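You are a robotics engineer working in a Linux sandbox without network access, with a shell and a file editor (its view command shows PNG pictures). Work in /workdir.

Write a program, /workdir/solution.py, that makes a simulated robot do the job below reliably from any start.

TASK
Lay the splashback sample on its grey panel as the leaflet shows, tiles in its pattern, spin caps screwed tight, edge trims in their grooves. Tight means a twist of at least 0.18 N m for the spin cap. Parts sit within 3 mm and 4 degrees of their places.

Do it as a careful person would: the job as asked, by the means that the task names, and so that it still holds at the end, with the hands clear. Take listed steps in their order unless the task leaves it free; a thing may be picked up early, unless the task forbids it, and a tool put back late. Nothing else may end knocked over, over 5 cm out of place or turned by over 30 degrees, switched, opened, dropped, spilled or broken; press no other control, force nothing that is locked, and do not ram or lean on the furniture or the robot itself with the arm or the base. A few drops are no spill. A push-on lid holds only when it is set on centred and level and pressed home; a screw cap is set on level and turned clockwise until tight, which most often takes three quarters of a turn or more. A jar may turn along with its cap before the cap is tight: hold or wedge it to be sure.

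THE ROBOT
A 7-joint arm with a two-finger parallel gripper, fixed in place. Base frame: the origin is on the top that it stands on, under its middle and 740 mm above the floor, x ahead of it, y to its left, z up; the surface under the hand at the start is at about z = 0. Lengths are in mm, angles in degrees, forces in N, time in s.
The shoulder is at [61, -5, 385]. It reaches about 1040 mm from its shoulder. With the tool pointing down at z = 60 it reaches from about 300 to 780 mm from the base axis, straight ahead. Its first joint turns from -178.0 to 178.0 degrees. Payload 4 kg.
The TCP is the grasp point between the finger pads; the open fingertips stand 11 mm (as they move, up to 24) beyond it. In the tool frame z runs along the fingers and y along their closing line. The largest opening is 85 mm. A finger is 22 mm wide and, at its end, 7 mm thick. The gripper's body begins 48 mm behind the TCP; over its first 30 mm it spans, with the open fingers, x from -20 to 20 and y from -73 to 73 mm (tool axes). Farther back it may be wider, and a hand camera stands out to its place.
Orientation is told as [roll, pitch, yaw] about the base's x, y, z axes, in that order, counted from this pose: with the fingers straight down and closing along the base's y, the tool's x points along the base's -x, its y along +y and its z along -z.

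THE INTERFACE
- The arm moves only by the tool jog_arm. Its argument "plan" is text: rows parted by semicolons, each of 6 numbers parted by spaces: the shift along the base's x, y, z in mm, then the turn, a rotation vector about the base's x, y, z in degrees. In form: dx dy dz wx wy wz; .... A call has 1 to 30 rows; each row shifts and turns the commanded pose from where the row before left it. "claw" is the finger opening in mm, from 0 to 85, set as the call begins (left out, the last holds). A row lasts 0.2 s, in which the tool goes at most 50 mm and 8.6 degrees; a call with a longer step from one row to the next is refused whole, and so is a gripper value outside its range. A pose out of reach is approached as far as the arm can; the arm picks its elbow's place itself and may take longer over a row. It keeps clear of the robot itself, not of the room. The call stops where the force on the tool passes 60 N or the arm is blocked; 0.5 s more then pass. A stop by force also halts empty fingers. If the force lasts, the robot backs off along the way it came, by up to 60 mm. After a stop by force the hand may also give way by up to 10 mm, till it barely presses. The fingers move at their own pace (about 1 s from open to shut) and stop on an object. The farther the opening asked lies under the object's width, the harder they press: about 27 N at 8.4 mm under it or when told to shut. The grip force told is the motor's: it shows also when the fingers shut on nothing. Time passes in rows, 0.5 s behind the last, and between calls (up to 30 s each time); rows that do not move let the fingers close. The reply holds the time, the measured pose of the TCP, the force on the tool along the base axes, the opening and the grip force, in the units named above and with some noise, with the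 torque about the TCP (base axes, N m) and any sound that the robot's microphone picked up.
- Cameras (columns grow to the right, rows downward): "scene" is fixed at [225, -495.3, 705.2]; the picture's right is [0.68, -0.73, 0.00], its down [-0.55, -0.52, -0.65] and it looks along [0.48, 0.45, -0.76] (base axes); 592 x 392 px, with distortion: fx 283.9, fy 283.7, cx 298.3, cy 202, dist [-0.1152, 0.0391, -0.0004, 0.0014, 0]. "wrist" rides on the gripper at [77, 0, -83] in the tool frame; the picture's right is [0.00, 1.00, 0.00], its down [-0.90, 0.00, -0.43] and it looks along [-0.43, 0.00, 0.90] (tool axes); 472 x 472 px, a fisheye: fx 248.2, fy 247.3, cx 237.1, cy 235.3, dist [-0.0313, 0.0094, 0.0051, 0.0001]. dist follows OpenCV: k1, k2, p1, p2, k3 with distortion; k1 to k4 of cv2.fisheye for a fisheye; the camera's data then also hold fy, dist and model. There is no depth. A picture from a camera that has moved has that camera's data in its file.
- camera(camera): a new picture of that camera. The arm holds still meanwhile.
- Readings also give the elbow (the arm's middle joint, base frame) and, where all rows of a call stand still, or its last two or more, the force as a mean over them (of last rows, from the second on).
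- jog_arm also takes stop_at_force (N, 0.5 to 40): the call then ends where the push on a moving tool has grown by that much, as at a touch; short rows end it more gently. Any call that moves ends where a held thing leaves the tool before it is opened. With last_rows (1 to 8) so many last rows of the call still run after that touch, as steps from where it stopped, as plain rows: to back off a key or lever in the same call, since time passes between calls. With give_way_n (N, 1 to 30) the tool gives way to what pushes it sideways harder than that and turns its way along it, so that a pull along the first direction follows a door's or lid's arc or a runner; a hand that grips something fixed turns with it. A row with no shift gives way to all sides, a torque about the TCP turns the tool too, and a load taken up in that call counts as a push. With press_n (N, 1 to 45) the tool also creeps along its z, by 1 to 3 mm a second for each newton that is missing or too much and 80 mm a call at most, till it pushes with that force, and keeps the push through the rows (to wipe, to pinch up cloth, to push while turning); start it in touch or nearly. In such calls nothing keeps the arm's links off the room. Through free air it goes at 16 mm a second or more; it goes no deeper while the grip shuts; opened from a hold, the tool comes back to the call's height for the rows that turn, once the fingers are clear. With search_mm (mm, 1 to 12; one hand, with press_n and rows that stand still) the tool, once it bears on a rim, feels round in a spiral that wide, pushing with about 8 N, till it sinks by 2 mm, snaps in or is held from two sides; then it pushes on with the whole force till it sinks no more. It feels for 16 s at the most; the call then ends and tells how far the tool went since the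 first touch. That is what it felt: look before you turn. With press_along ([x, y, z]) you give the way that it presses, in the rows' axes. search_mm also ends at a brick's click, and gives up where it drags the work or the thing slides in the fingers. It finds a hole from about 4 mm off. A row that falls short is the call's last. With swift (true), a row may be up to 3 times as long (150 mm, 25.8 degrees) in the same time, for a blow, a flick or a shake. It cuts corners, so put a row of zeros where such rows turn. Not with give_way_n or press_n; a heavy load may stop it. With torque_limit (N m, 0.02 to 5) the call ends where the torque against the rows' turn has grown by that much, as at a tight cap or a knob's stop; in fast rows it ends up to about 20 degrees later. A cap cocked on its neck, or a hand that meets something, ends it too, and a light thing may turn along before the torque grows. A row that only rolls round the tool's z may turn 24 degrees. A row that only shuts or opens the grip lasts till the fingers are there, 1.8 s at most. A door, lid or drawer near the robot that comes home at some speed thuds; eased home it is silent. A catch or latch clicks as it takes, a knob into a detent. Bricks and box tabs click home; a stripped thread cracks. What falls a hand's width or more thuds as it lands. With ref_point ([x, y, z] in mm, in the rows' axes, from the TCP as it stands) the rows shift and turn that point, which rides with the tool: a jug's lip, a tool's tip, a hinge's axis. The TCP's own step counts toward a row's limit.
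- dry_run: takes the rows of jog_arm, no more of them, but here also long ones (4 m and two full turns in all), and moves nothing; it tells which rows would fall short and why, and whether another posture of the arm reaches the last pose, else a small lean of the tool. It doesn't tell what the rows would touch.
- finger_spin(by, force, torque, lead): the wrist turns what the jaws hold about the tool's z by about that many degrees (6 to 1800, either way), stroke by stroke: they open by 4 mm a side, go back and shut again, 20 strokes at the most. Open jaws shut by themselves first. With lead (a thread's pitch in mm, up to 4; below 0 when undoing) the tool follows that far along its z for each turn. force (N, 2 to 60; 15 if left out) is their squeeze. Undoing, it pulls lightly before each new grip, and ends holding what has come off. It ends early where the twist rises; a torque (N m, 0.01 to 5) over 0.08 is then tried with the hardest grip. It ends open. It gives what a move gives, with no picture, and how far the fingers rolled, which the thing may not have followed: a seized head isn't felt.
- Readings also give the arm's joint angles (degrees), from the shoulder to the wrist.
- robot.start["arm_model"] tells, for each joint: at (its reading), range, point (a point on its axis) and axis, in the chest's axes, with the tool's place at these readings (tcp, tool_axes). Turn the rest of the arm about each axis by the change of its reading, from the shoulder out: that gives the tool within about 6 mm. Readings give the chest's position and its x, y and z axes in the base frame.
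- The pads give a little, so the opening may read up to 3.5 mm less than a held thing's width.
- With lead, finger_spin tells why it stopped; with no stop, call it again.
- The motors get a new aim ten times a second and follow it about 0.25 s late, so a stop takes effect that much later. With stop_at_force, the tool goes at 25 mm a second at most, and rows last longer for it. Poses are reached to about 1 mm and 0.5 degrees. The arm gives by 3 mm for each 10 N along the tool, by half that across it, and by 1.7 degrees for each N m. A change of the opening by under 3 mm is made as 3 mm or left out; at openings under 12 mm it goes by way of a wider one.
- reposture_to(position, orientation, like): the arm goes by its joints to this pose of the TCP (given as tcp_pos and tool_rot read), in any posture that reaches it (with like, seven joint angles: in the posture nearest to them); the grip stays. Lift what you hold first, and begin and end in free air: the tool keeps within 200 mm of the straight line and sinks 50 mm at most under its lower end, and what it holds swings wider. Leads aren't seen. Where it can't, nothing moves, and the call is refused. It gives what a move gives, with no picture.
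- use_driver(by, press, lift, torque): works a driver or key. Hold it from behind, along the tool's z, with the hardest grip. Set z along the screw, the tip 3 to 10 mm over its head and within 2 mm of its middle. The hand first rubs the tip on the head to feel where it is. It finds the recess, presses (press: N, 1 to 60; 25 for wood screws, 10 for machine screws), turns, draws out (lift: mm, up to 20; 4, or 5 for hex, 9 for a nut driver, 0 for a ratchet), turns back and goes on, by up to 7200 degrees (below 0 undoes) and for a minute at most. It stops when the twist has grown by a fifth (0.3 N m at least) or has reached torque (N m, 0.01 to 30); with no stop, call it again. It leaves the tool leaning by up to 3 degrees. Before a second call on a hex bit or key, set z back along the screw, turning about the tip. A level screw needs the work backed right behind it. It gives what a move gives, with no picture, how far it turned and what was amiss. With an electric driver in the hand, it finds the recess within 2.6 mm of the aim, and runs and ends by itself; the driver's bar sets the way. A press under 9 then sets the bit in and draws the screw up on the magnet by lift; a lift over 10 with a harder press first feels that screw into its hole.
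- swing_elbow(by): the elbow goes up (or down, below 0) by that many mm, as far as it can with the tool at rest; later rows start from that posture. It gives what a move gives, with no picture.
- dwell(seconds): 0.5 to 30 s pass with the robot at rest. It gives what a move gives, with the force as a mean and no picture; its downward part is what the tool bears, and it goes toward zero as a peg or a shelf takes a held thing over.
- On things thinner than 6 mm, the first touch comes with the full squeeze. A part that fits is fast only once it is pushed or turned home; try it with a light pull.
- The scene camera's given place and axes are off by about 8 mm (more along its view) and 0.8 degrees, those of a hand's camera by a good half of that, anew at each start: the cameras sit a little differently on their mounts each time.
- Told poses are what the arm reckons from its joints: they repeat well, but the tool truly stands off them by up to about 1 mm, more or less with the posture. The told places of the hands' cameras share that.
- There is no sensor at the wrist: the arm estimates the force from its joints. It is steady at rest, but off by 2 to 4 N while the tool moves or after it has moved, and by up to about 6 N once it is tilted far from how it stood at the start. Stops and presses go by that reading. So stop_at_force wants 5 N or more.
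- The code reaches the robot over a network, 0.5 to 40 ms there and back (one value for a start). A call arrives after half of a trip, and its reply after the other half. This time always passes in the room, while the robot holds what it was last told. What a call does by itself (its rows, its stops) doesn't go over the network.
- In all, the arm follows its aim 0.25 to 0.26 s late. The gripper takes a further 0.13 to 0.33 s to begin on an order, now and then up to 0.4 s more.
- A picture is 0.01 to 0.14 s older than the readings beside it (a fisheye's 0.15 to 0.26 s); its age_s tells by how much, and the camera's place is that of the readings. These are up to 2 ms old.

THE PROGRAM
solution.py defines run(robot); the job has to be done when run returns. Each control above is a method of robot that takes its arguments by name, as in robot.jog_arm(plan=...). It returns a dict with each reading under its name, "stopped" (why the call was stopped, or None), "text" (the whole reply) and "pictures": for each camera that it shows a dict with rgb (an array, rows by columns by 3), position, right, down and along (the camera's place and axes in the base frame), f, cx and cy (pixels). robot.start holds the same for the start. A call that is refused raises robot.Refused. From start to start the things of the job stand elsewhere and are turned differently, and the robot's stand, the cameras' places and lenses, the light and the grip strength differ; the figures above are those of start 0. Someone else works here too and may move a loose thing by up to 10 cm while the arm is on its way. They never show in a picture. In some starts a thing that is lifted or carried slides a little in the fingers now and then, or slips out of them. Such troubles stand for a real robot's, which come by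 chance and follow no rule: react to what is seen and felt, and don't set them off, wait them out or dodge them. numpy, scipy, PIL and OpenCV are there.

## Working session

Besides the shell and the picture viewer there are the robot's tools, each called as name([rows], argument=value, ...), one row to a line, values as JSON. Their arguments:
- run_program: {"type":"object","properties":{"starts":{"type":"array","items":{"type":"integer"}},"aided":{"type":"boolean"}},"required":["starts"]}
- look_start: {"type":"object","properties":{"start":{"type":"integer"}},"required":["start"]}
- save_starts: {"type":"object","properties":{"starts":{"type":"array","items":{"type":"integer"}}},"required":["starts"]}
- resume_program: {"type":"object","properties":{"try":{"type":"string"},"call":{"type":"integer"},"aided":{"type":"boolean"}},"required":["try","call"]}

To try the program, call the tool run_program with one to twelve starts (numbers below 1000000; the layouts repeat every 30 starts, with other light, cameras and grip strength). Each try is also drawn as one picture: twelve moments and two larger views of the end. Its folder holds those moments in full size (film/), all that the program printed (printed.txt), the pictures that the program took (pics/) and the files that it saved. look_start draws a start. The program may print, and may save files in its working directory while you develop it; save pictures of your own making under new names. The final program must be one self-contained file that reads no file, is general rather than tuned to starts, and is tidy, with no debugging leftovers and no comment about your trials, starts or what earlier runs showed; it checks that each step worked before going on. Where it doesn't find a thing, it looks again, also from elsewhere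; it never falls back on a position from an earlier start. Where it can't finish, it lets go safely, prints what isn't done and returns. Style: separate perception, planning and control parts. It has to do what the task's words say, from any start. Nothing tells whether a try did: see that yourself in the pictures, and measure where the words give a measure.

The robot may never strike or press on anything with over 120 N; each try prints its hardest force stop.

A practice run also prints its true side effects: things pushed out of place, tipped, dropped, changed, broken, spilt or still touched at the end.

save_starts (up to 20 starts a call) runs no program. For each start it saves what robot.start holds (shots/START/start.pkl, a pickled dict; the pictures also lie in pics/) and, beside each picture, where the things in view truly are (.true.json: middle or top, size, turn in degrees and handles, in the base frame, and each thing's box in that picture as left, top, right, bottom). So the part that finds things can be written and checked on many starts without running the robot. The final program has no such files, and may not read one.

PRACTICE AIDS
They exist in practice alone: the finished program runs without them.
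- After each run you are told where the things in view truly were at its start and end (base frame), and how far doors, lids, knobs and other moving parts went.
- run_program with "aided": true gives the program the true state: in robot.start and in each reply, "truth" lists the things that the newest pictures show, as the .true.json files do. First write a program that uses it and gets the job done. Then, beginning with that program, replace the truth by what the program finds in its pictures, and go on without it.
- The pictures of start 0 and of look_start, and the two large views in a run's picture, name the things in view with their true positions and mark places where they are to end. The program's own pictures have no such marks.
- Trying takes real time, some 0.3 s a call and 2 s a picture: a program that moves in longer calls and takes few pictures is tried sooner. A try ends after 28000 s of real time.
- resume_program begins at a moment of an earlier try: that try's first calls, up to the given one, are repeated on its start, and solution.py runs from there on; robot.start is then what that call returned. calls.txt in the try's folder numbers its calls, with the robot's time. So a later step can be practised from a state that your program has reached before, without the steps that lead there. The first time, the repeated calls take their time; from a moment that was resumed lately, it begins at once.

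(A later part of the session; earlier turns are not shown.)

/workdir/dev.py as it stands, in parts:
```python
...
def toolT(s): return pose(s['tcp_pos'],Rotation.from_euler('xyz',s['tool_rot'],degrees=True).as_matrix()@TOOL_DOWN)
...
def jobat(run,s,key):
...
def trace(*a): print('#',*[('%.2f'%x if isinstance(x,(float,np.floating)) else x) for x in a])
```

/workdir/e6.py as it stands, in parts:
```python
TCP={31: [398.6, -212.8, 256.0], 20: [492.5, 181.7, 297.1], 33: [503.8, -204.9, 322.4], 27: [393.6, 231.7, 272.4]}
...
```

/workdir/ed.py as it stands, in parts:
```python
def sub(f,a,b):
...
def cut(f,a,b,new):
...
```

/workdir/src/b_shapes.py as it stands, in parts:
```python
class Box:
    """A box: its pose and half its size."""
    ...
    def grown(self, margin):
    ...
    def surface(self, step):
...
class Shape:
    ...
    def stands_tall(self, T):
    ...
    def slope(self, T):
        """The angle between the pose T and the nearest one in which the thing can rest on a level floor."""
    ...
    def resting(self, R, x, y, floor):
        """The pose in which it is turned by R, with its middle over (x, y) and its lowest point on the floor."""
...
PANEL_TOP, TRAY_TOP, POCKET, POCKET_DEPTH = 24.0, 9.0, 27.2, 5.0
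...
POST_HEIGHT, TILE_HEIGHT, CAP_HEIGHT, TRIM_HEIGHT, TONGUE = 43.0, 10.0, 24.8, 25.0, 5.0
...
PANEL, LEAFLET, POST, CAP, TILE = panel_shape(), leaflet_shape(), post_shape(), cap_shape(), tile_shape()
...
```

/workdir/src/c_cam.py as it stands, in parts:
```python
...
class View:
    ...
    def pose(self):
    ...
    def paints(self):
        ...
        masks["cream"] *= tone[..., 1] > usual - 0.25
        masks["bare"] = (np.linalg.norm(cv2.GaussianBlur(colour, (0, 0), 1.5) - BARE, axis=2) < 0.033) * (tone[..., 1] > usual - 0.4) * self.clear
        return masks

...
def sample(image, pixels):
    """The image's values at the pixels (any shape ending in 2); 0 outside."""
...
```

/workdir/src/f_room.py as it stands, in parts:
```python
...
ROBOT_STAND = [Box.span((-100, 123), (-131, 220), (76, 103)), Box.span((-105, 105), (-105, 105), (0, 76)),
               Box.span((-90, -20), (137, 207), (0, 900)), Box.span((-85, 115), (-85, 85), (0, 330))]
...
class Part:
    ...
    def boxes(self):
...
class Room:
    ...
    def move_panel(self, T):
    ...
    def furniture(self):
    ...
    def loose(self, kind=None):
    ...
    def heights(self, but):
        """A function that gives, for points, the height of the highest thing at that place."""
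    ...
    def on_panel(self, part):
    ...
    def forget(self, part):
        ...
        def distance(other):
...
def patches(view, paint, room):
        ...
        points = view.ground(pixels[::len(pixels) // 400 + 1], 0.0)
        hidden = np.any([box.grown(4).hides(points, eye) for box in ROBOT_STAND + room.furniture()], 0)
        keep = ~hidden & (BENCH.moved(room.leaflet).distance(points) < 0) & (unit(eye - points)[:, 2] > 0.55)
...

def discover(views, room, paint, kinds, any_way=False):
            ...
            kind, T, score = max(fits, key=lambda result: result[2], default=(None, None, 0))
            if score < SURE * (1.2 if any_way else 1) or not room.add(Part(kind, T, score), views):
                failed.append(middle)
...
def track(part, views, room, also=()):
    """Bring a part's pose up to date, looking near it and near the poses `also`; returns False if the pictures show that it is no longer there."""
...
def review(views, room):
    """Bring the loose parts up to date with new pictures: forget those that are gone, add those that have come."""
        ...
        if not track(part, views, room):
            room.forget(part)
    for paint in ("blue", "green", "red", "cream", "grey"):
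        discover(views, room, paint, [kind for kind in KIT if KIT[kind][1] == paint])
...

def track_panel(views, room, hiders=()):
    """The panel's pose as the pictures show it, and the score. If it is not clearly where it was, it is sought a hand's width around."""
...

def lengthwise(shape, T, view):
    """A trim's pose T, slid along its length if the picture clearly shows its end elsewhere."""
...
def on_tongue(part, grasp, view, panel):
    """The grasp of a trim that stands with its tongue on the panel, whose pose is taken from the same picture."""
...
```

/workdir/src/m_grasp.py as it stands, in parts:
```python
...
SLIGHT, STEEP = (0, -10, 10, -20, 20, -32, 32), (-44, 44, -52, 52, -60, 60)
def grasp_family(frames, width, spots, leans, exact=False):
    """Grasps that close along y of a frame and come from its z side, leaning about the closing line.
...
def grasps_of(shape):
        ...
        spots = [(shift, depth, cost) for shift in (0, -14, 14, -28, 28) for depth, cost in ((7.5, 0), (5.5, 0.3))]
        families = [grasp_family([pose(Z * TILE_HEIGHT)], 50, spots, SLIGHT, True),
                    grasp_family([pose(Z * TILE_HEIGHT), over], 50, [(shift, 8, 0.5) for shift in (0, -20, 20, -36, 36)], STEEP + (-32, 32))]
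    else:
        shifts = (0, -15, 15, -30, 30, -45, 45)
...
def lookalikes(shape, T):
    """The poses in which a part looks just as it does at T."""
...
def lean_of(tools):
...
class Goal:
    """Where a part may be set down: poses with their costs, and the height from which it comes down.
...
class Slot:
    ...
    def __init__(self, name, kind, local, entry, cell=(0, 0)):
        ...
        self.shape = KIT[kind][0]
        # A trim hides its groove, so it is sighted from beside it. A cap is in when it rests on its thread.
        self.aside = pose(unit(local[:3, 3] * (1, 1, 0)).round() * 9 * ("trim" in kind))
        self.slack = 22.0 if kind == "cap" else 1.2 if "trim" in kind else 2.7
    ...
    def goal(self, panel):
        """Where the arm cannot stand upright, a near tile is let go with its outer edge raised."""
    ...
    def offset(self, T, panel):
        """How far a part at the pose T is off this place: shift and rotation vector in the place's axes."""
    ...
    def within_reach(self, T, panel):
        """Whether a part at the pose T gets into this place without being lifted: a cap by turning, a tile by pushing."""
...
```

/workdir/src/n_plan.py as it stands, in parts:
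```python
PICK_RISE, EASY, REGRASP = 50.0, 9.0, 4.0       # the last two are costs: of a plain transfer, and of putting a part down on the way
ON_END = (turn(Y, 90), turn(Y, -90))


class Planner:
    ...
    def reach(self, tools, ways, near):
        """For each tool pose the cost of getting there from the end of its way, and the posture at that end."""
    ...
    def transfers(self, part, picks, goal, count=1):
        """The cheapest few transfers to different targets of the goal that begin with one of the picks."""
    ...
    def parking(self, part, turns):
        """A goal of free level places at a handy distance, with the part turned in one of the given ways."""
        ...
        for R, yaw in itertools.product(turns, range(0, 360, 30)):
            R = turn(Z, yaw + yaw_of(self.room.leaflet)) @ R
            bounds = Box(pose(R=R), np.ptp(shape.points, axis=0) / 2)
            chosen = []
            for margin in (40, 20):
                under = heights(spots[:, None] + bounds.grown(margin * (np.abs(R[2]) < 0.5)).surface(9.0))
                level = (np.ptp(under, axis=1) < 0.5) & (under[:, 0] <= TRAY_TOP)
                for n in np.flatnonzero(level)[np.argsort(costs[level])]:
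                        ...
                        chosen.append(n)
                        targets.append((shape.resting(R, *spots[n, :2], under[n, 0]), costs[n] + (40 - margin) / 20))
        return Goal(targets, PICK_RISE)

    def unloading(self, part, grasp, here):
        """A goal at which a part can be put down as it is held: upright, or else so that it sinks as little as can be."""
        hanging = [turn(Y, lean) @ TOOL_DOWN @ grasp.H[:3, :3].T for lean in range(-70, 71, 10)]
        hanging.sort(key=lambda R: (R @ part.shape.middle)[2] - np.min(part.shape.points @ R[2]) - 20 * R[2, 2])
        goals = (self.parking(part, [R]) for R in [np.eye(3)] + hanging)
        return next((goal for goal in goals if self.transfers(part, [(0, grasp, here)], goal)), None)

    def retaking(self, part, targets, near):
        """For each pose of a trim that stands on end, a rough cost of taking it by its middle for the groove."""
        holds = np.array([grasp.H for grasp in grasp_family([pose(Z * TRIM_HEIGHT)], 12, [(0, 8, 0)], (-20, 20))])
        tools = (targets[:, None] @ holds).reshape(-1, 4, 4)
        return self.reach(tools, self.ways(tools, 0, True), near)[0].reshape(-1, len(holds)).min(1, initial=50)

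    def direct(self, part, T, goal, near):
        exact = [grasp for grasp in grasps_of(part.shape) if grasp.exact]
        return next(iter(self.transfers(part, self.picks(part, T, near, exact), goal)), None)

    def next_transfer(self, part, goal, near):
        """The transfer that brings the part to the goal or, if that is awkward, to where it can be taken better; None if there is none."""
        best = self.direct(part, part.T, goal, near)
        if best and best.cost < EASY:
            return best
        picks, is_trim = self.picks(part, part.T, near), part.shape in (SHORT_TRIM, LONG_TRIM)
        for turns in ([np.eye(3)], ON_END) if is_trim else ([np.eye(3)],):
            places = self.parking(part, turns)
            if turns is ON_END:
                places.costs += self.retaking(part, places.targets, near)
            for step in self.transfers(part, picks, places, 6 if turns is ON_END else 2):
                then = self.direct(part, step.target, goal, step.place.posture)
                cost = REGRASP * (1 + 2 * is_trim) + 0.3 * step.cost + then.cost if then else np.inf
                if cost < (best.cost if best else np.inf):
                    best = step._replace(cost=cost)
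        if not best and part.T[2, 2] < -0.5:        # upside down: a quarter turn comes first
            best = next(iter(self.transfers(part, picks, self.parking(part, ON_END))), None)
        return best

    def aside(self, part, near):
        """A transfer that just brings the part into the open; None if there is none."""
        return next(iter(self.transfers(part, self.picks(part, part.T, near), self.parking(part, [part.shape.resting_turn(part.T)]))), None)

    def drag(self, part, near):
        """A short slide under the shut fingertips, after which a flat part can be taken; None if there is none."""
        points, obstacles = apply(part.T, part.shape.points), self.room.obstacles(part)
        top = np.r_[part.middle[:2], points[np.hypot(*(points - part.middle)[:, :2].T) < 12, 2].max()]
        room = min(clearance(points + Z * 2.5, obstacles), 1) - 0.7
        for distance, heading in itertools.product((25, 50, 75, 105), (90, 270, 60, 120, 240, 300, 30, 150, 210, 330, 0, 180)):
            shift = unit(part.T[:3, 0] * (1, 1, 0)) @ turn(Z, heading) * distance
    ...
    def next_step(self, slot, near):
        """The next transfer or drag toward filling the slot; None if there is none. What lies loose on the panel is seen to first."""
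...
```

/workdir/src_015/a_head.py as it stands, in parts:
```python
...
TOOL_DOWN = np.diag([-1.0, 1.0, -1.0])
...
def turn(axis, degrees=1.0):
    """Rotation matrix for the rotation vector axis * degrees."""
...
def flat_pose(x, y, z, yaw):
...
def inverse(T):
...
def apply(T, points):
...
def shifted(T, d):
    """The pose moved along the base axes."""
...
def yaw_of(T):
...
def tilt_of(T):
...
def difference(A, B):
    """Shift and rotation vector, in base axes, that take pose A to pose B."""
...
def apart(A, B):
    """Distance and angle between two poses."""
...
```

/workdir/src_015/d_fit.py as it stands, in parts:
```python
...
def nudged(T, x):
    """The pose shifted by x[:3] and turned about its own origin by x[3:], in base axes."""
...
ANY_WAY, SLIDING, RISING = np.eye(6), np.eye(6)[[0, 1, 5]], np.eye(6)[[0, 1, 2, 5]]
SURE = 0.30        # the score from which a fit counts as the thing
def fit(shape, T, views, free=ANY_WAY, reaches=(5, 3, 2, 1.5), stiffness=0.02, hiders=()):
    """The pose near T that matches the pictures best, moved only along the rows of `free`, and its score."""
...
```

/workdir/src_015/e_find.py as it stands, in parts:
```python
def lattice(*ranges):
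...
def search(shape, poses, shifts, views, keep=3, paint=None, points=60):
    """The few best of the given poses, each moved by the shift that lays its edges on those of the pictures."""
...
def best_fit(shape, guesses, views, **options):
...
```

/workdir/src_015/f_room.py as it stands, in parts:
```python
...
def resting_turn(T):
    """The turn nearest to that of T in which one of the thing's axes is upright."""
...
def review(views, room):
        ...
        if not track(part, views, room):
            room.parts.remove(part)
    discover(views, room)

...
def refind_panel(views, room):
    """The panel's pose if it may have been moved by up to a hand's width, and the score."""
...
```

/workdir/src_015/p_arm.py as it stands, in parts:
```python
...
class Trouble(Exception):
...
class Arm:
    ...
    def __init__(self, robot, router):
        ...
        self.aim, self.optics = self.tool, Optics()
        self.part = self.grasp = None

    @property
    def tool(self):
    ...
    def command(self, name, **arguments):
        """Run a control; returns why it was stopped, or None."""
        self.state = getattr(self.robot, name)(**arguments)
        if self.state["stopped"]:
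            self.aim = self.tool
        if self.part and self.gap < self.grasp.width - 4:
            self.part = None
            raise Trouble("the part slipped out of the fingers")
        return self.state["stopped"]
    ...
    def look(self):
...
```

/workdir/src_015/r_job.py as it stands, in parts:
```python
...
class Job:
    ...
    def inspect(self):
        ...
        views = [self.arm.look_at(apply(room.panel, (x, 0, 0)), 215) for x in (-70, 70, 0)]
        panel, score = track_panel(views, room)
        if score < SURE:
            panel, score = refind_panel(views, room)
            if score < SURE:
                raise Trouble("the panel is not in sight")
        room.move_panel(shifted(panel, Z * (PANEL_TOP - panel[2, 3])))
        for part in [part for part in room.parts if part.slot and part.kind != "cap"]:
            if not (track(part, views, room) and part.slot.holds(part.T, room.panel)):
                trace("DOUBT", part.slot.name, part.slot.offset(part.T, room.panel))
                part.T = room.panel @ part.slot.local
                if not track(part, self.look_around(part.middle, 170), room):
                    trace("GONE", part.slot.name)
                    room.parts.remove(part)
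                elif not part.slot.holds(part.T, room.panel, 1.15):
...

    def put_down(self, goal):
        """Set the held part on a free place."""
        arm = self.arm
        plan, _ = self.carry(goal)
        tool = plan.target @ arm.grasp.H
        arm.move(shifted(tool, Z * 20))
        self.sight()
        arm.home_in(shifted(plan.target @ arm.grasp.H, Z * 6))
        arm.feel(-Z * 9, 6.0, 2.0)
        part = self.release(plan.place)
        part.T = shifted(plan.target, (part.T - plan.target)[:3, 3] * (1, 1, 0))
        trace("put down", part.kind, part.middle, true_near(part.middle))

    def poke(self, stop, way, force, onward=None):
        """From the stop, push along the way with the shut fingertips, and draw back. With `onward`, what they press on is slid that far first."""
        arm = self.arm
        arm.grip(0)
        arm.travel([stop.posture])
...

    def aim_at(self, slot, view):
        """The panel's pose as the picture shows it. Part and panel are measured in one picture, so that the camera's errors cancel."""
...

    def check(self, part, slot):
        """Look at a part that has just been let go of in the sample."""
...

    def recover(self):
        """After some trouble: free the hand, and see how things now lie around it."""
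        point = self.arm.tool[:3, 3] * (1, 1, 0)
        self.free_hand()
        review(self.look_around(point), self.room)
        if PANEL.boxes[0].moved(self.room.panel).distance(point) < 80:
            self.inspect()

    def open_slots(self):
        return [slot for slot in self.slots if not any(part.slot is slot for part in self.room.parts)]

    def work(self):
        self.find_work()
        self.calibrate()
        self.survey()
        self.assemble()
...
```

View /workdir/v/a.png

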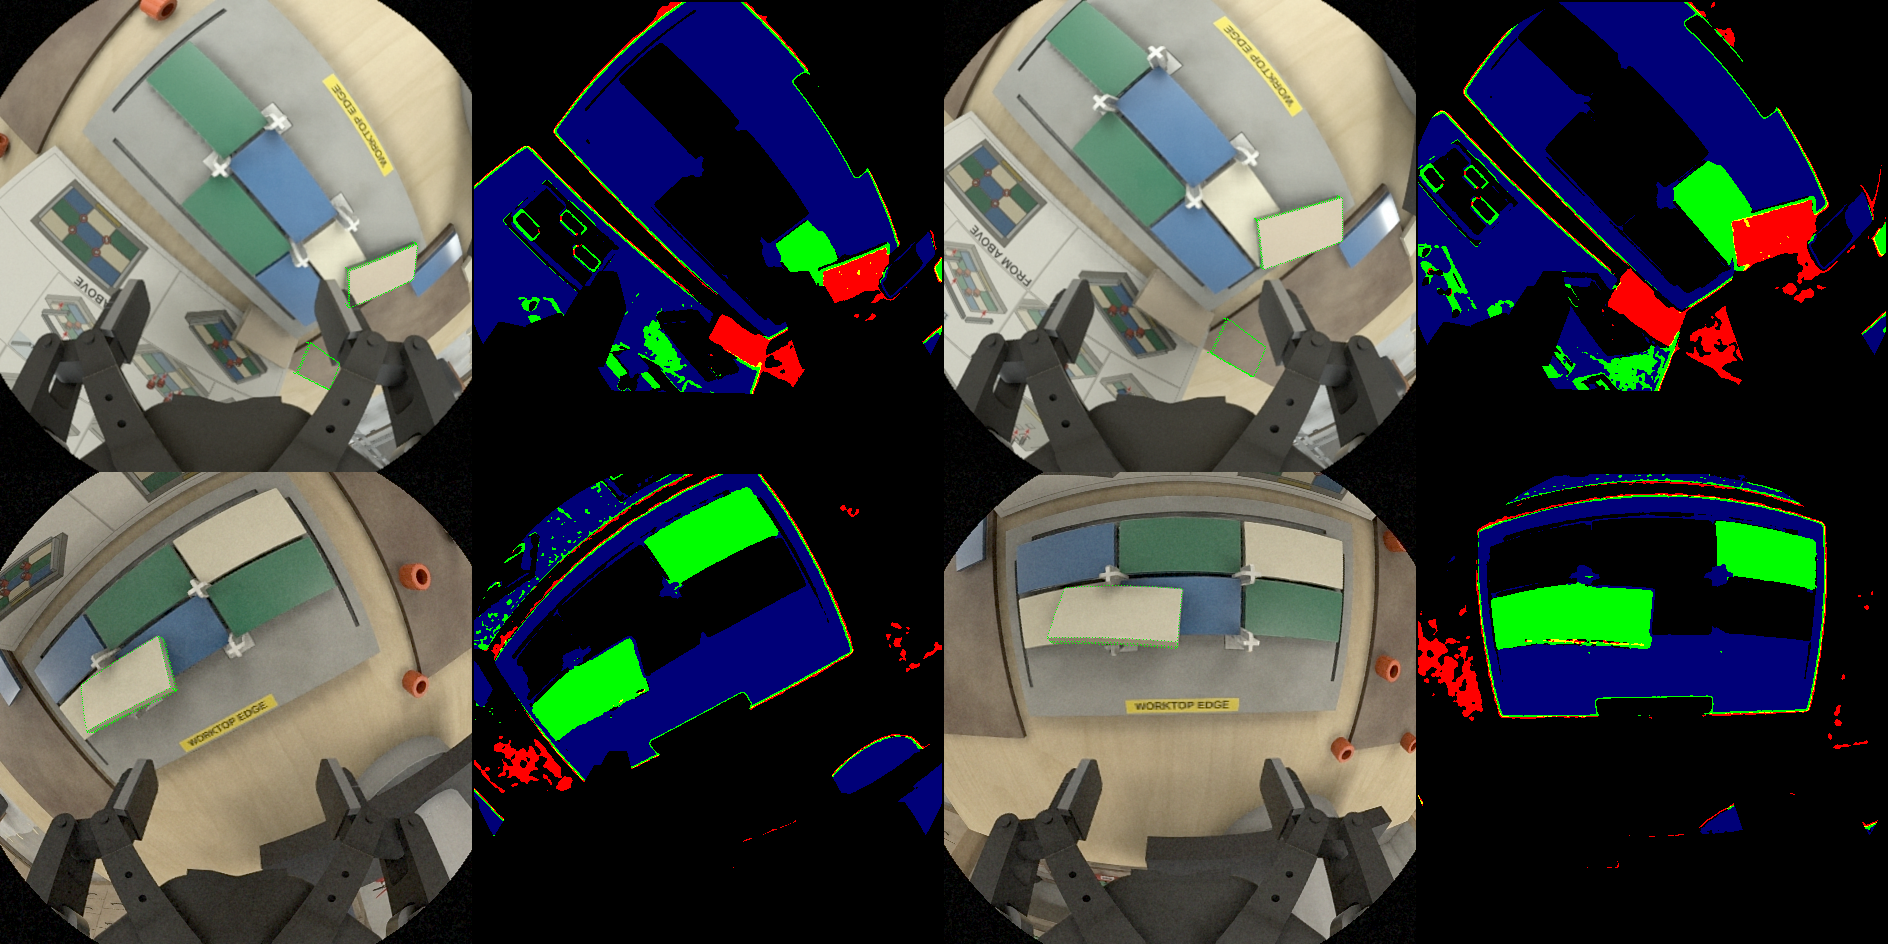

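```bash
cd /workdir && cat > /tmp/e.py <<'EOF'
from ed import *
sub('c_cam.py','(tone[..., 1] > usual - 0.4) * self.clear','(tone[..., 1] > usual - 0.3) * self.clear')
sub('f_room.py','SURE * (1.2 if any_way else 1)','SURE * (1.5 if any_way else 1)')
cut('f_room.py','def track_panel(','def lengthwise(','''def relocate(shape, T, views, hiders=()):
    """The pose of a tray or the panel, and the score. If it is not clearly where it was, it is sought a hand's width around."""
    kept = fit(shape, T, views, SLIDING, (6, 3, 2), hiders=hiders)
    if kept[1] > 0.48:
        return kept
    poses = [T @ flat_pose(0, 0, 0, yaw) for yaw in np.arange(-36, 37, 1.5)]
    guesses = search(shape, poses, lattice(range(-120, 121, 4), range(-120, 121, 4), [0]), views, 4, points=100)
    moved = best_fit(shape, guesses, views, free=SLIDING, reaches=(6, 3, 2), hiders=hiders)
    return moved if moved[1] > max(1.3 * kept[1], 0.4) else kept


def track_panel(views, room, hiders=()):
    """The panel's pose as the pictures show it, and the score."""
    hiders = list(hiders) + [box for part in room.loose() if room.on_panel(part) for box in part.boxes()]
    rough, score = relocate(room.sample(), room.panel, views, hiders)
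    placed = [box.moved(rough @ inverse(room.panel)) for part in room.parts if part.slot for box in part.boxes()]
    return fit(PANEL, rough, views, RISING, (2, 1.5), np.array([0.5, 0.5, 3, 2]), hiders + placed)[0], score


def track_trays(views, room, point):
    """Bring the pose of the tray under the point up to date, if there is one."""
    for n, (shape, T) in enumerate(room.trays):
        if shape.boxes[0].moved(T).distance(point) < 30:
            hiders = ROBOT_STAND + room.furniture() + PANEL.boxes[:1] and ROBOT_STAND + room.furniture()
            T, score = relocate(shape, T, views, hiders)
            room.trays[n] = (shape, T) if score > SURE else room.trays[n]


'''.replace("ROBOT_STAND + room.furniture() + PANEL.boxes[:1] and ROBOT_STAND + room.furniture()","ROBOT_STAND + room.furniture()"))
sub('m_grasp.py','''        families = [grasp_family([pose(Z * TILE_HEIGHT)], 50, spots, SLIGHT, True),
                    grasp_family([pose(Z * TILE_HEIGHT), over], 50, [(shift, 8, 0.5) for shift in (0, -20, 20, -36, 36)], STEEP + (-32, 32))]
''','''        askew = [pose(shape.middle, turn(X, roll)) for roll in (-26, 26, 154, 206)]
        rims = [flat_pose(0, 0, TILE_HEIGHT / 2, yaw) @ pose(Y * reach, turn(X, -90)) for yaw, reach in ((0, 25), (90, 50), (180, 25), (270, 50))]
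        families = [grasp_family([pose(Z * TILE_HEIGHT)], 50, spots, SLIGHT, True),
                    grasp_family([pose(Z * TILE_HEIGHT)], 50, [(shift, 8, 0.5) for shift in (0, -20, 20, -36, 36)], STEEP + (-32, 32)),
                    grasp_family([over], 50, [(shift, 8, 0.5) for shift in (0, -20, 20, -36, 36)], STEEP + (-32, 32, -16, 16, 0)),
                    grasp_family(askew, 49.3, [(shift, 10, 2.5) for shift in (0, -28, 28)], (0, -20, 20, -40, 40)),
                    grasp_family(rims, TILE_HEIGHT, [(shift, 16, 2) for shift in (0, -18, 18)], (0, -20, 20, -40, 40))]
''')
sub('n_plan.py','''ON_END = (turn(Y, 90), turn(Y, -90))
''','''UPRIGHT, ON_END = [np.eye(3)], [turn(Y, 90), turn(Y, -90)]
TIPPED = [turn(axis, tip) for axis in (X, Y) for tip in (-55, -28, 28, 55)]     # a tile that is let go so falls flat on its back
''')
sub('n_plan.py','''            R = turn(Z, yaw + yaw_of(self.room.leaflet)) @ R
            bounds = Box(pose(R=R), np.ptp(shape.points, axis=0) / 2)
            chosen = []
            for margin in (40, 20):
                under = heights(spots[:, None] + bounds.grown(margin * (np.abs(R[2]) < 0.5)).surface(9.0))
''','''            heading, chosen = flat_pose(0, 0, 0, yaw + yaw_of(self.room.leaflet)), []
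            for margin in (40, 20):
                under = heights(spots[:, None] + Box(heading, (np.ptp(shape.points @ R.T, axis=0) / 2 + margin) * (1, 1, 0)).surface(9.0))
''')
sub('n_plan.py','shape.resting(R, *spots[n, :2], under[n, 0])','shape.resting(heading[:3, :3] @ R, *spots[n, :2], under[n, 0])')
cut('n_plan.py','    def unloading(','    def direct(','''    def unloading(self, part, grasp, here):
        """A goal at which a part can be put down as it is held: in one of the usual ways, or else so that it sinks as little as can be."""
        hanging = [turn(Y, lean) @ TOOL_DOWN @ grasp.H[:3, :3].T for lean in range(-70, 71, 10)]
        hanging.sort(key=lambda R: (R @ part.shape.middle)[2] - np.min(part.shape.points @ R[2]) - 20 * R[2, 2])
        usual = [ON_END, UPRIGHT] if part.shape.ends else [UPRIGHT, TIPPED] if part.shape is TILE else [UPRIGHT]
        goals = (self.parking(part, turns) for turns in usual + [[R] for R in hanging])
        return next((goal for goal in goals if self.transfers(part, [(0, grasp, here)], goal)), None)

    def retaking(self, part, targets, near):
        """For each pose of a part that is not upright, a rough cost of taking it so that it can be turned upright."""
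        grasps = grasp_family([pose(Z * TRIM_HEIGHT)], 12, [(0, 7, 0)], (-20, 20)) if part.shape.ends else grasps_of(part.shape)
        holds = np.array([grasp.H for grasp in grasps if grasp.cost < 0.6 and grasp.H[2, 2] < -0.55])
        tools = (targets[:, None] @ holds).reshape(-1, 4, 4)
        ways = self.ways(tools, PICK_RISE, len(targets) and part.shape.stands_tall(targets[0]))
        return self.reach(tools, ways, near)[0].reshape(-1, len(holds)).min(1, initial=50)

''')
cut('n_plan.py','    def next_transfer(','    def drag(','''    def next_transfer(self, part, goal, near):
        """The transfer that brings the part to the goal or, if that is awkward, to where it can be taken better; None if there is none."""
        best, is_trim = self.direct(part, part.T, goal, near), bool(part.shape.ends)
        if best and best.cost < EASY:
            return best
        picks, places = self.picks(part, part.T, near), self.parking(part, ON_END if is_trim else UPRIGHT)
        if is_trim:
            places.costs += self.retaking(part, places.targets, near)
        for step in self.transfers(part, picks, places, 6 if is_trim else 2):
            then = self.direct(part, step.target, goal, step.place.posture)
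            cost = REGRASP * (1 + 2 * is_trim) + 0.3 * step.cost + then.cost if then else np.inf
            if cost < (best.cost if best else np.inf):
                best = step._replace(cost=cost)
        if not best and part.shape is CAP and part.T[2, 2] < -0.5:      # upside down: a quarter turn comes first
            best = next(iter(self.transfers(part, picks, self.parking(part, ON_END))), None)
        return best

    def aside(self, part, near):
        """A transfer that just brings the part into the open, a tile face up if it can; None if there is none."""
        picks, as_it_lies = self.picks(part, part.T, near), [part.shape.resting_turn(part.T)]
        for turns in (UPRIGHT, TIPPED, ON_END, as_it_lies) if part.shape is TILE else (as_it_lies,):
            places = self.parking(part, turns)
            if part.shape in (POST, CAP) and abs(turns[0][2, 2]) < 0.5:
                places.costs += self.retaking(part, places.targets, near)
            for step in self.transfers(part, picks, places):
                return step
        return None

''')
# ---- job
sub('r_job.py','''        panel, score = track_panel(views, room)
        if score < SURE:
            panel, score = refind_panel(views, room)
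            if score < SURE:
                raise Trouble("the panel is not in sight")
        room.move_panel(shifted(panel, Z * (PANEL_TOP - panel[2, 3])))
        for part in [part''','''        panel, score = track_panel(views, room)
        if score < SURE:
            raise Trouble("the panel is not in sight")
        room.move_panel(panel)
        review(views, room)
        for part in [part''')
sub('r_job.py','''                    trace("GONE", part.slot.name)
                    room.parts.remove(part)''','''                    trace("GONE", part.slot.name)
                    room.forget(part)''')
sub('r_job.py','''                part.T = room.panel @ part.slot.local
        review(views, room)
''','''                part.T = room.panel @ part.slot.local
''')
sub('r_job.py','''                room.parts.remove(part)
                raise Trouble(f"the {part.shape.name} is no longer where it was")''','''                room.forget(part)
                raise Trouble(f"the {part.shape.name} is no longer where it was")''')
sub('r_job.py','''            room.parts.remove(part)
            raise Trouble(f"the {slot.name} is not in its place")''','''            room.forget(part)
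            raise Trouble(f"the {slot.name} is not in its place")''')
sub('r_job.py','''            room.move_panel(shifted(panel, Z * (PANEL_TOP - panel[2, 3])))
        if not track(''','''            room.move_panel(panel)
        if not track(''')
sub('p_arm.py','''            self.part = None
            raise Trouble("the part slipped''','''            self.router.room.forget(self.part)
            self.part = None
            raise Trouble("the part slipped''')
cut('r_job.py','    def put_down(','    def poke(','''    def put_down(self, goal):
        """Set the held part on a free place. If it cannot rest as it is held, see where it falls."""
        arm = self.arm
        plan, _ = self.carry(goal)
        arm.move(shifted(plan.target @ arm.grasp.H, Z * 28))
        self.sight()
        arm.move(shifted(plan.target @ arm.grasp.H, Z * 22), step=6.0)
        arm.feel(-Z * 32, 6.0, 2.0)
        part = self.release(plan.place)
        if part.shape.slope(plan.target) > 2 or abs(part.T[2, 3] - plan.target[2, 3]) > 6:
            self.room.forget(part)
            review(self.look_around(part.middle * (1, 1, 0)), self.room)
        else:
            part.T = shifted(plan.target, (part.T - plan.target)[:3, 3] * (1, 1, 0))
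        trace("put down", part.kind, part.middle, true_near(part.middle))

''')
cut('r_job.py','    def aim_at(','    def check(','''    def aim_at(self, view):
        """The panel's pose as the picture shows it. Part and panel are measured in one picture, so that the camera's errors cancel."""
        panel, score = track_panel([view], self.room, [box.grown(1.5) for box in self.arm.part.boxes()])
        trace("panel", score, difference(self.room.panel, panel))
        if score < 0.7 * SURE:
            raise Trouble("the panel is no longer where it was")
        self.room.move_panel(panel)
        return panel

    def hover(self, slot):
        """Bring the held part over its place, following the panel if it has been moved; returns the transfer, and its target on the panel."""
        for _ in range(3):
            before = self.room.panel
            plan, view = self.carry(slot.goal(before))
            self.aim_at(view)
            if apart(before @ slot.local, self.room.panel @ slot.local)[0] < 8:
                return plan, inverse(before) @ plan.target
        raise Trouble("the panel does not keep its place")

    def take_aim(self, slot, local):
        """Measure the held part against the panel from close by.

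        A trim hides its groove, so it is set down beside it. That also levels it and tells how deep it sits in the fingers.
        """
        arm = self.arm
        arm.move(shifted(self.room.panel @ slot.aside @ local @ arm.grasp.H, Z * (slot.entry + 9)))
        if not slot.shape.ends:
            self.aim_at(self.sight()[0])
            return
        if not arm.feel(-Z * (slot.entry + 14), 9.0, 2.0):
            raise Trouble("the trim does not meet the panel")
        view, before = arm.look(), arm.grasp.H
        arm.part.T = view.tool @ inverse(before)
        arm.grasp = arm.grasp._replace(H=on_tongue(arm.part, before, view, self.aim_at(view)))
        trace("touch", difference(inverse(before), inverse(arm.grasp.H)), (view.tool @ inverse(arm.grasp.H))[:3, 3], true_near(arm.part.middle, "trim"))
        arm.move(shifted(arm.aim, Z * 6), step=4.0)

    def lower(self, slot, seat):
        """Lower the held part till the tool is at the seat or is stopped; returns how high it stays, and whether feeling round made it sink."""
        arm = self.arm
        arm.feel(Z * (seat[2, 3] - arm.tool[2, 3] - (0 if slot.cell[1] else 2.5)))
        first = arm.tool[2, 3] - seat[2, 3]
        if slot.shape not in (TILE, CAP) and first > 1.2:
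            arm.wiggle_in(3.0 if slot.shape is POST else 2.0)
        height = arm.tool[2, 3] - seat[2, 3]
        trace("lowered", first, height, difference(arm.tool, seat))
        return height, slot.shape is POST and first - height > 3.5

    def insert(self, slot):
        """Fit the held part into its place, and let go of it."""
        arm, room = self.arm, self.room
        plan, local = self.hover(slot)
        for count, (x, y, yaw) in enumerate(slot.tries):
            self.take_aim(slot, local)
            target = room.panel @ local
            off = np.r_[(room.panel @ slot.local)[:2, :2] @ (x, y), slot.entry + 3, 0, 0, yaw]
            arm.home_in(nudged(target, off) @ arm.grasp.H)
            height, sank = self.lower(slot, plan.goal.tools(target, arm.grasp))
            self.sight()
            trace("inserted", slot.offset(arm.part.T, room.panel), true_near(arm.part.middle, slot.name.split()[-1]))
            if slot.shape is CAP and height < 6:
                arm.move(shifted(arm.aim, Z * (slot.entry + 15)), step=6.0)
                arm.grasp = arm.grasp._replace(H=pose(Z * CAP_HEIGHT, turn(Y, 180)) @ arm.grasp.H)
                raise Trouble("the cap does not catch on the thread: it is upside down")
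            nearly = height < 11 and slot.within_reach(arm.part.T, room.panel) if slot.shape is TILE else slot.shape is POST and count > 1 and height < 8
            if -5 < height < slot.slack or sank or nearly:
                self.check(self.release(plan.place), slot)
                return
            arm.move(shifted(arm.aim, Z * max(5, slot.entry + 9 - height)), step=6.0)
        raise Trouble(f"the {slot.name} does not go in")

''')
sub('r_job.py','''        review(self.look_around(point), self.room)
        if PANEL''','''        views = self.look_around(point)
        track_trays(views, self.room, point)
        review(views, self.room)
        if PANEL''')
sub('m_grasp.py','''        # A trim hides its groove, so it is sighted from beside it. A cap is in when it rests on its thread.
''','''        # A trim is sighted from beside its groove. A cap is in when it rests on its thread.
''')
EOF
python /tmp/e.py; grep -n "refind_panel" src/*.py; cat > a1.py <<'EOF'
from dev import *
for s in (4,29,8):
    job=jobat('015',s,'far left post'); room=job.room; out=[]
    for i,l in enumerate(job.log):
        T=toolT(l['state'])
        if 150<T[2,3]<210 or (T[2,3]>80 and l['state']['finger_gap']>80 and T[2,3]<150):
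          for shape,P in room.trays:
            if shape.boxes[0].moved(P).distance(T[:3,3]*(1,1,0))<30 and len(out)<14:
                v=job.view(i); a=fit(shape,P,[v],SLIDING,(6,3,2),hiders=ROBOT_STAND+room.furniture()); b=relocate(shape,P,[v],ROBOT_STAND+room.furniture())
                out.append((i,round(a[1],2),round(b[1],2),int(apart(P,b[0])[0])))
    print(s,out)
EOF
python a1.py
```

```text
4 [(8, 0.58, 0.58, 0), (9, 0.49, 0.49, 0), (10, 0.62, 0.62, 0), (13, 0.83, 0.83, 0), (14, 0.83, 0.83, 1), (15, 0.86, 0.86, 0), (16, 0.75, 0.75, 1), (17, 0.9, 0.9, 1), (18, 0.67, 0.67, 1), (26, 0.75, 0.75, 0), (33, 0.84, 0.84, 0), (34, 0.62, 0.62, 0), (41, 0.81, 0.81, 0), (42, 0.83, 0.83, 0)]
29 [(8, 0.46, 0.46, 1), (9, 0.52, 0.52, 0), (10, 0.54, 0.54, 0), (13, 0.72, 0.72, 0), (14, 0.74, 0.74, 1), (15, 0.81, 0.81, 0), (16, 0.74, 0.74, 1), (18, 0.77, 0.77, 1), (26, 0.46, 0.46, 1), (33, 0.78, 0.78, 1), (34, 0.84, 0.84, 0), (56, 0.61, 0.61, 2), (57, 0.78, 0.78, 1), (65, 0.51, 0.51, 0)]
8 [(8, 0.62, 0.62, 2), (9, 0.49, 0.49, 1), (10, 0.67, 0.67, 2), (12, 0.5, 0.5, 2), (13, 0.81, 0.81, 1), (14, 0.73, 0.73, 0), (15, 0.81, 0.81, 0), (16, 0.79, 0.79, 0), (17, 0.62, 0.62, 1), (18, 0.79, 0.79, 0), (25, 0.63, 0.63, 1), (26, 0.48, 0.48, 1), (33, 0.79, 0.79, 1), (34, 0.57, 0.57, 0)]
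```

```bash
cd /workdir && cat > /tmp/e.py <<'EOF'
from ed import *
sub('p_arm.py','''        self.part = self.grasp = None
''','''        self.part = self.grasp = None
        self.came_from = self.tool[:3, 3]
''')
sub('p_arm.py','''        self.state = getattr(self.robot, name)(**arguments)
''','''        self.came_from = self.tool[:3, 3]
        self.state = getattr(self.robot, name)(**arguments)
''')
cut('r_job.py','    def recover(','    def open_slots(','''    def recover(self):
        """After some trouble: free the hand, and see how things lie around it and, while a part is lost, back along its last way."""
        room, here, back = self.room, self.arm.tool[:3, 3], self.arm.came_from
        points = np.linspace(here, back, int(np.linalg.norm(here - back) / 130 + 1.5)) * (1, 1, 0)
        self.free_hand()
        for point in points:
            views = self.look_around(point)
            track_trays(views, room, point)
            review(views, room)
            if not room.dropped:
                break
        if PANEL.boxes[0].moved(room.panel).distance(points).min() < 80:
            self.inspect()

''')
EOF
python /tmp/e.py; cat e6.py mk.sh tr.sh
```

```text
TCP={31: [398.6, -212.8, 256.0], 20: [492.5, 181.7, 297.1], 33: [503.8, -204.9, 322.4], 27: [393.6, 231.7, 272.4]}
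def prepare(job):
    s=[k for k,v in TCP.items() if np.linalg.norm(np.array(v)-job.arm.robot.start['tcp_pos'])<2]; s=s[0] if s else None
    trace('experiment',s)
    if s in (31,27): job.slots=[x for x in job.slots if 'trim' in x.name]
    if s==33:
        job.slots=[x for x in job.slots if x.name in ('far left post','far left cap','far right post','far right cap')]
        for p in job.room.loose('cap'):
            trace('cap',p.middle,tilt_of(p.T))
            if tilt_of(p.T)<10: p.T=p.T@pose(Z*CAP_HEIGHT,turn(Y,180))
        job.room.parts=[p for p in job.room.parts if p.kind!='cap' or tilt_of(p.T)>170]
def run(robot): main(robot)
#!/bin/bash
cd /workdir; cat src/[a-w]_*.py src/x_exp.py $1 > solution.py; python3 -c "import ast;ast.parse(open('solution.py').read())"
#!/bin/bash
# tr.sh run start : the trace without moves
grep -h "^#\|REFUSED\|Error" /workdir/runs/$1_start$2/trace.txt | grep -v "${3:-^# sight\|^# panel\|^# truth}" | cut -c3-${4:-170}
```

```bash
cd /workdir && python - <<'EOF' > e7.py
from util import load
print('TCP=',{s:[float(x) for x in load(s)['tcp_pos']] for s in range(30)})
print('''
def which(job):
    s=[k for k,v in TCP.items() if np.linalg.norm(np.array(v)-job.arm.robot.start['tcp_pos'])<0.5]; return s[0] if s else None
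def sabotage(job):
    todo={'middle left tile':((-45,20,52),10),'middle right tile':((60,-112,25),4),'far centre tile':((30,10,60),50),'near centre tile':((150,-100,60),-35)}
    insert=job.insert; arm,room=job.arm,job.room
    def ins(slot):
        if slot.name in todo:
            p,yaw=todo.pop(slot.name); T=room.panel@flat_pose(*p,yaw)
            plan,_=job.carry(Goal([(x,0) for x in lookalikes(TILE,T)],20)); arm.move(plan.target@arm.grasp.H); trace('SABOTAGE',slot.name); arm.grip(85); arm.grip(0)
        return insert(slot)
    job.insert=ins
    adv=job.advance; once={'middle centre tile':1,'far left tile':2}
    def advance(slot):
        k=once.pop(slot.name,0)
        if k==1:
            part=room.loose(slot.kind)[0]; goal=job.planner.parking(part,[turn(Y,125),turn(Y,-125)])
            plan=job.planner.transfers(part,job.planner.picks(part,part.T,arm.joints),goal); trace('SABOTAGE flip',len(plan))
            if plan:
                job.put_down(job.pick(plan[0]).goal)
                room.parts=[p for p in room.parts if p.kind!=slot.kind or p.T[2,2]<0 or p.slot]; room.dropped=[]; trace('flipped',[(p.middle,tilt_of(p.T)) for p in room.loose(slot.kind)])
                if room.loose(slot.kind):
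                    plan=job.planner.next_step(slot,arm.joints); trace('unflip',plan and (plan.cost,tilt_of(plan.target)))
                    if plan: job.put_down(job.pick(plan).goal)
                job.survey()
        if k==2: room.move_panel(room.panel@flat_pose(25,-20,0,7)); trace('SABOTAGE panel')
        return adv(slot)
    job.advance=advance
    command=arm.command
    def cmd(name,**k):
        if arm.part and k.get('claw')==85.0:
            part=arm.part; arm.part=None; command(name,**k); room.forget(part); raise Trouble('dropped on purpose')
        return command(name,**k)
    arm.command=cmd
def prepare(job):
    s=which(job); trace('experiment',s)
    if s==6:
        job.slots=[x for x in job.slots if 'post' in x.name or x.name[:6] in ('middle','far ce','far le') and 'tile' in x.name]; sabotage(job)
    elif s is not None:
        if s in (1,5,24,27): job.slots=[x for x in job.slots if 'trim' in x.name]
        else: job.slots=[x for x in job.slots if 'trim' in x.name or 'post' in x.name]
def run(robot): main(robot)
''')
EOF
./mk.sh e7.py; cat > a1.py <<'EOF'
from tp import *
job=jobat('015',4,'middle centre tile'); room,pl=job.room,job.planner; q=job.arm.joints
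print(len(grasps_of(TILE)))
slot=job.open_slots()[0]; part=room.loose(slot.kind)[0]; room.parts=[p for p in room.parts if p.kind!=slot.kind or p is part]
for name,T in (('face down',TILE.resting(turn(Z,20)@turn(X,180),*apply(room.panel,(0,-150,0))[:2]+np.array([60,-120]),0)),
   ('down on panel',TILE.resting(turn(Z,yaw_of(room.panel)+20)@turn(X,180),*apply(room.panel,(110,-70,0))[:2],24)),
   ('roll38',TILE.resting(turn(Z,yaw_of(room.panel))@turn(X,38),*apply(room.panel,(0,-58,0))[:2],24)),
   ('roll70',TILE.resting(turn(Z,yaw_of(room.panel))@turn(X,70),*apply(room.panel,(0,-52,0))[:2],24)),
   ('roll130',TILE.resting(turn(Z,yaw_of(room.panel))@turn(X,130),*apply(room.panel,(0,-62,0))[:2],24)),
   ('pitch30',TILE.resting(turn(Z,yaw_of(room.panel))@turn(Y,30),*apply(room.panel,(100,27,0))[:2],24))):
    part.T=T; t=time.time(); r=pl.next_step(slot,q)
    print(name,r and type(r).__name__,r and isinstance(r,Transfer) and ('w',r.grasp.width,'c %.1f'%r.cost,'tilt %.0f'%tilt_of(r.target),round(lean_of(r.pick.tool)),round(lean_of(r.place.tool)),r.place.opening),'%.1fs'%(time.time()-t))
EOF
python a1.py
```

```text
570
face down Transfer ('w', 50, 'c 9.3', 'tilt 90', 32, 58, 66) 2.7s
down on panel Transfer ('w', 50, 'c 14.3', 'tilt 55', 52, 73, 66) 2.5s
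roll38 Transfer ('w', 49.3, 'c 9.8', 'tilt 28', 41, 25, 65) 3.7s
roll70 Transfer ('w', 10.0, 'c 9.6', 'tilt 90', 44, 50, 26) 1.9s
roll130 None None 3.1s
pitch30 Transfer ('w', 50, 'c 4.2', 'tilt 0', 30, 0, 60) 0.7s
```

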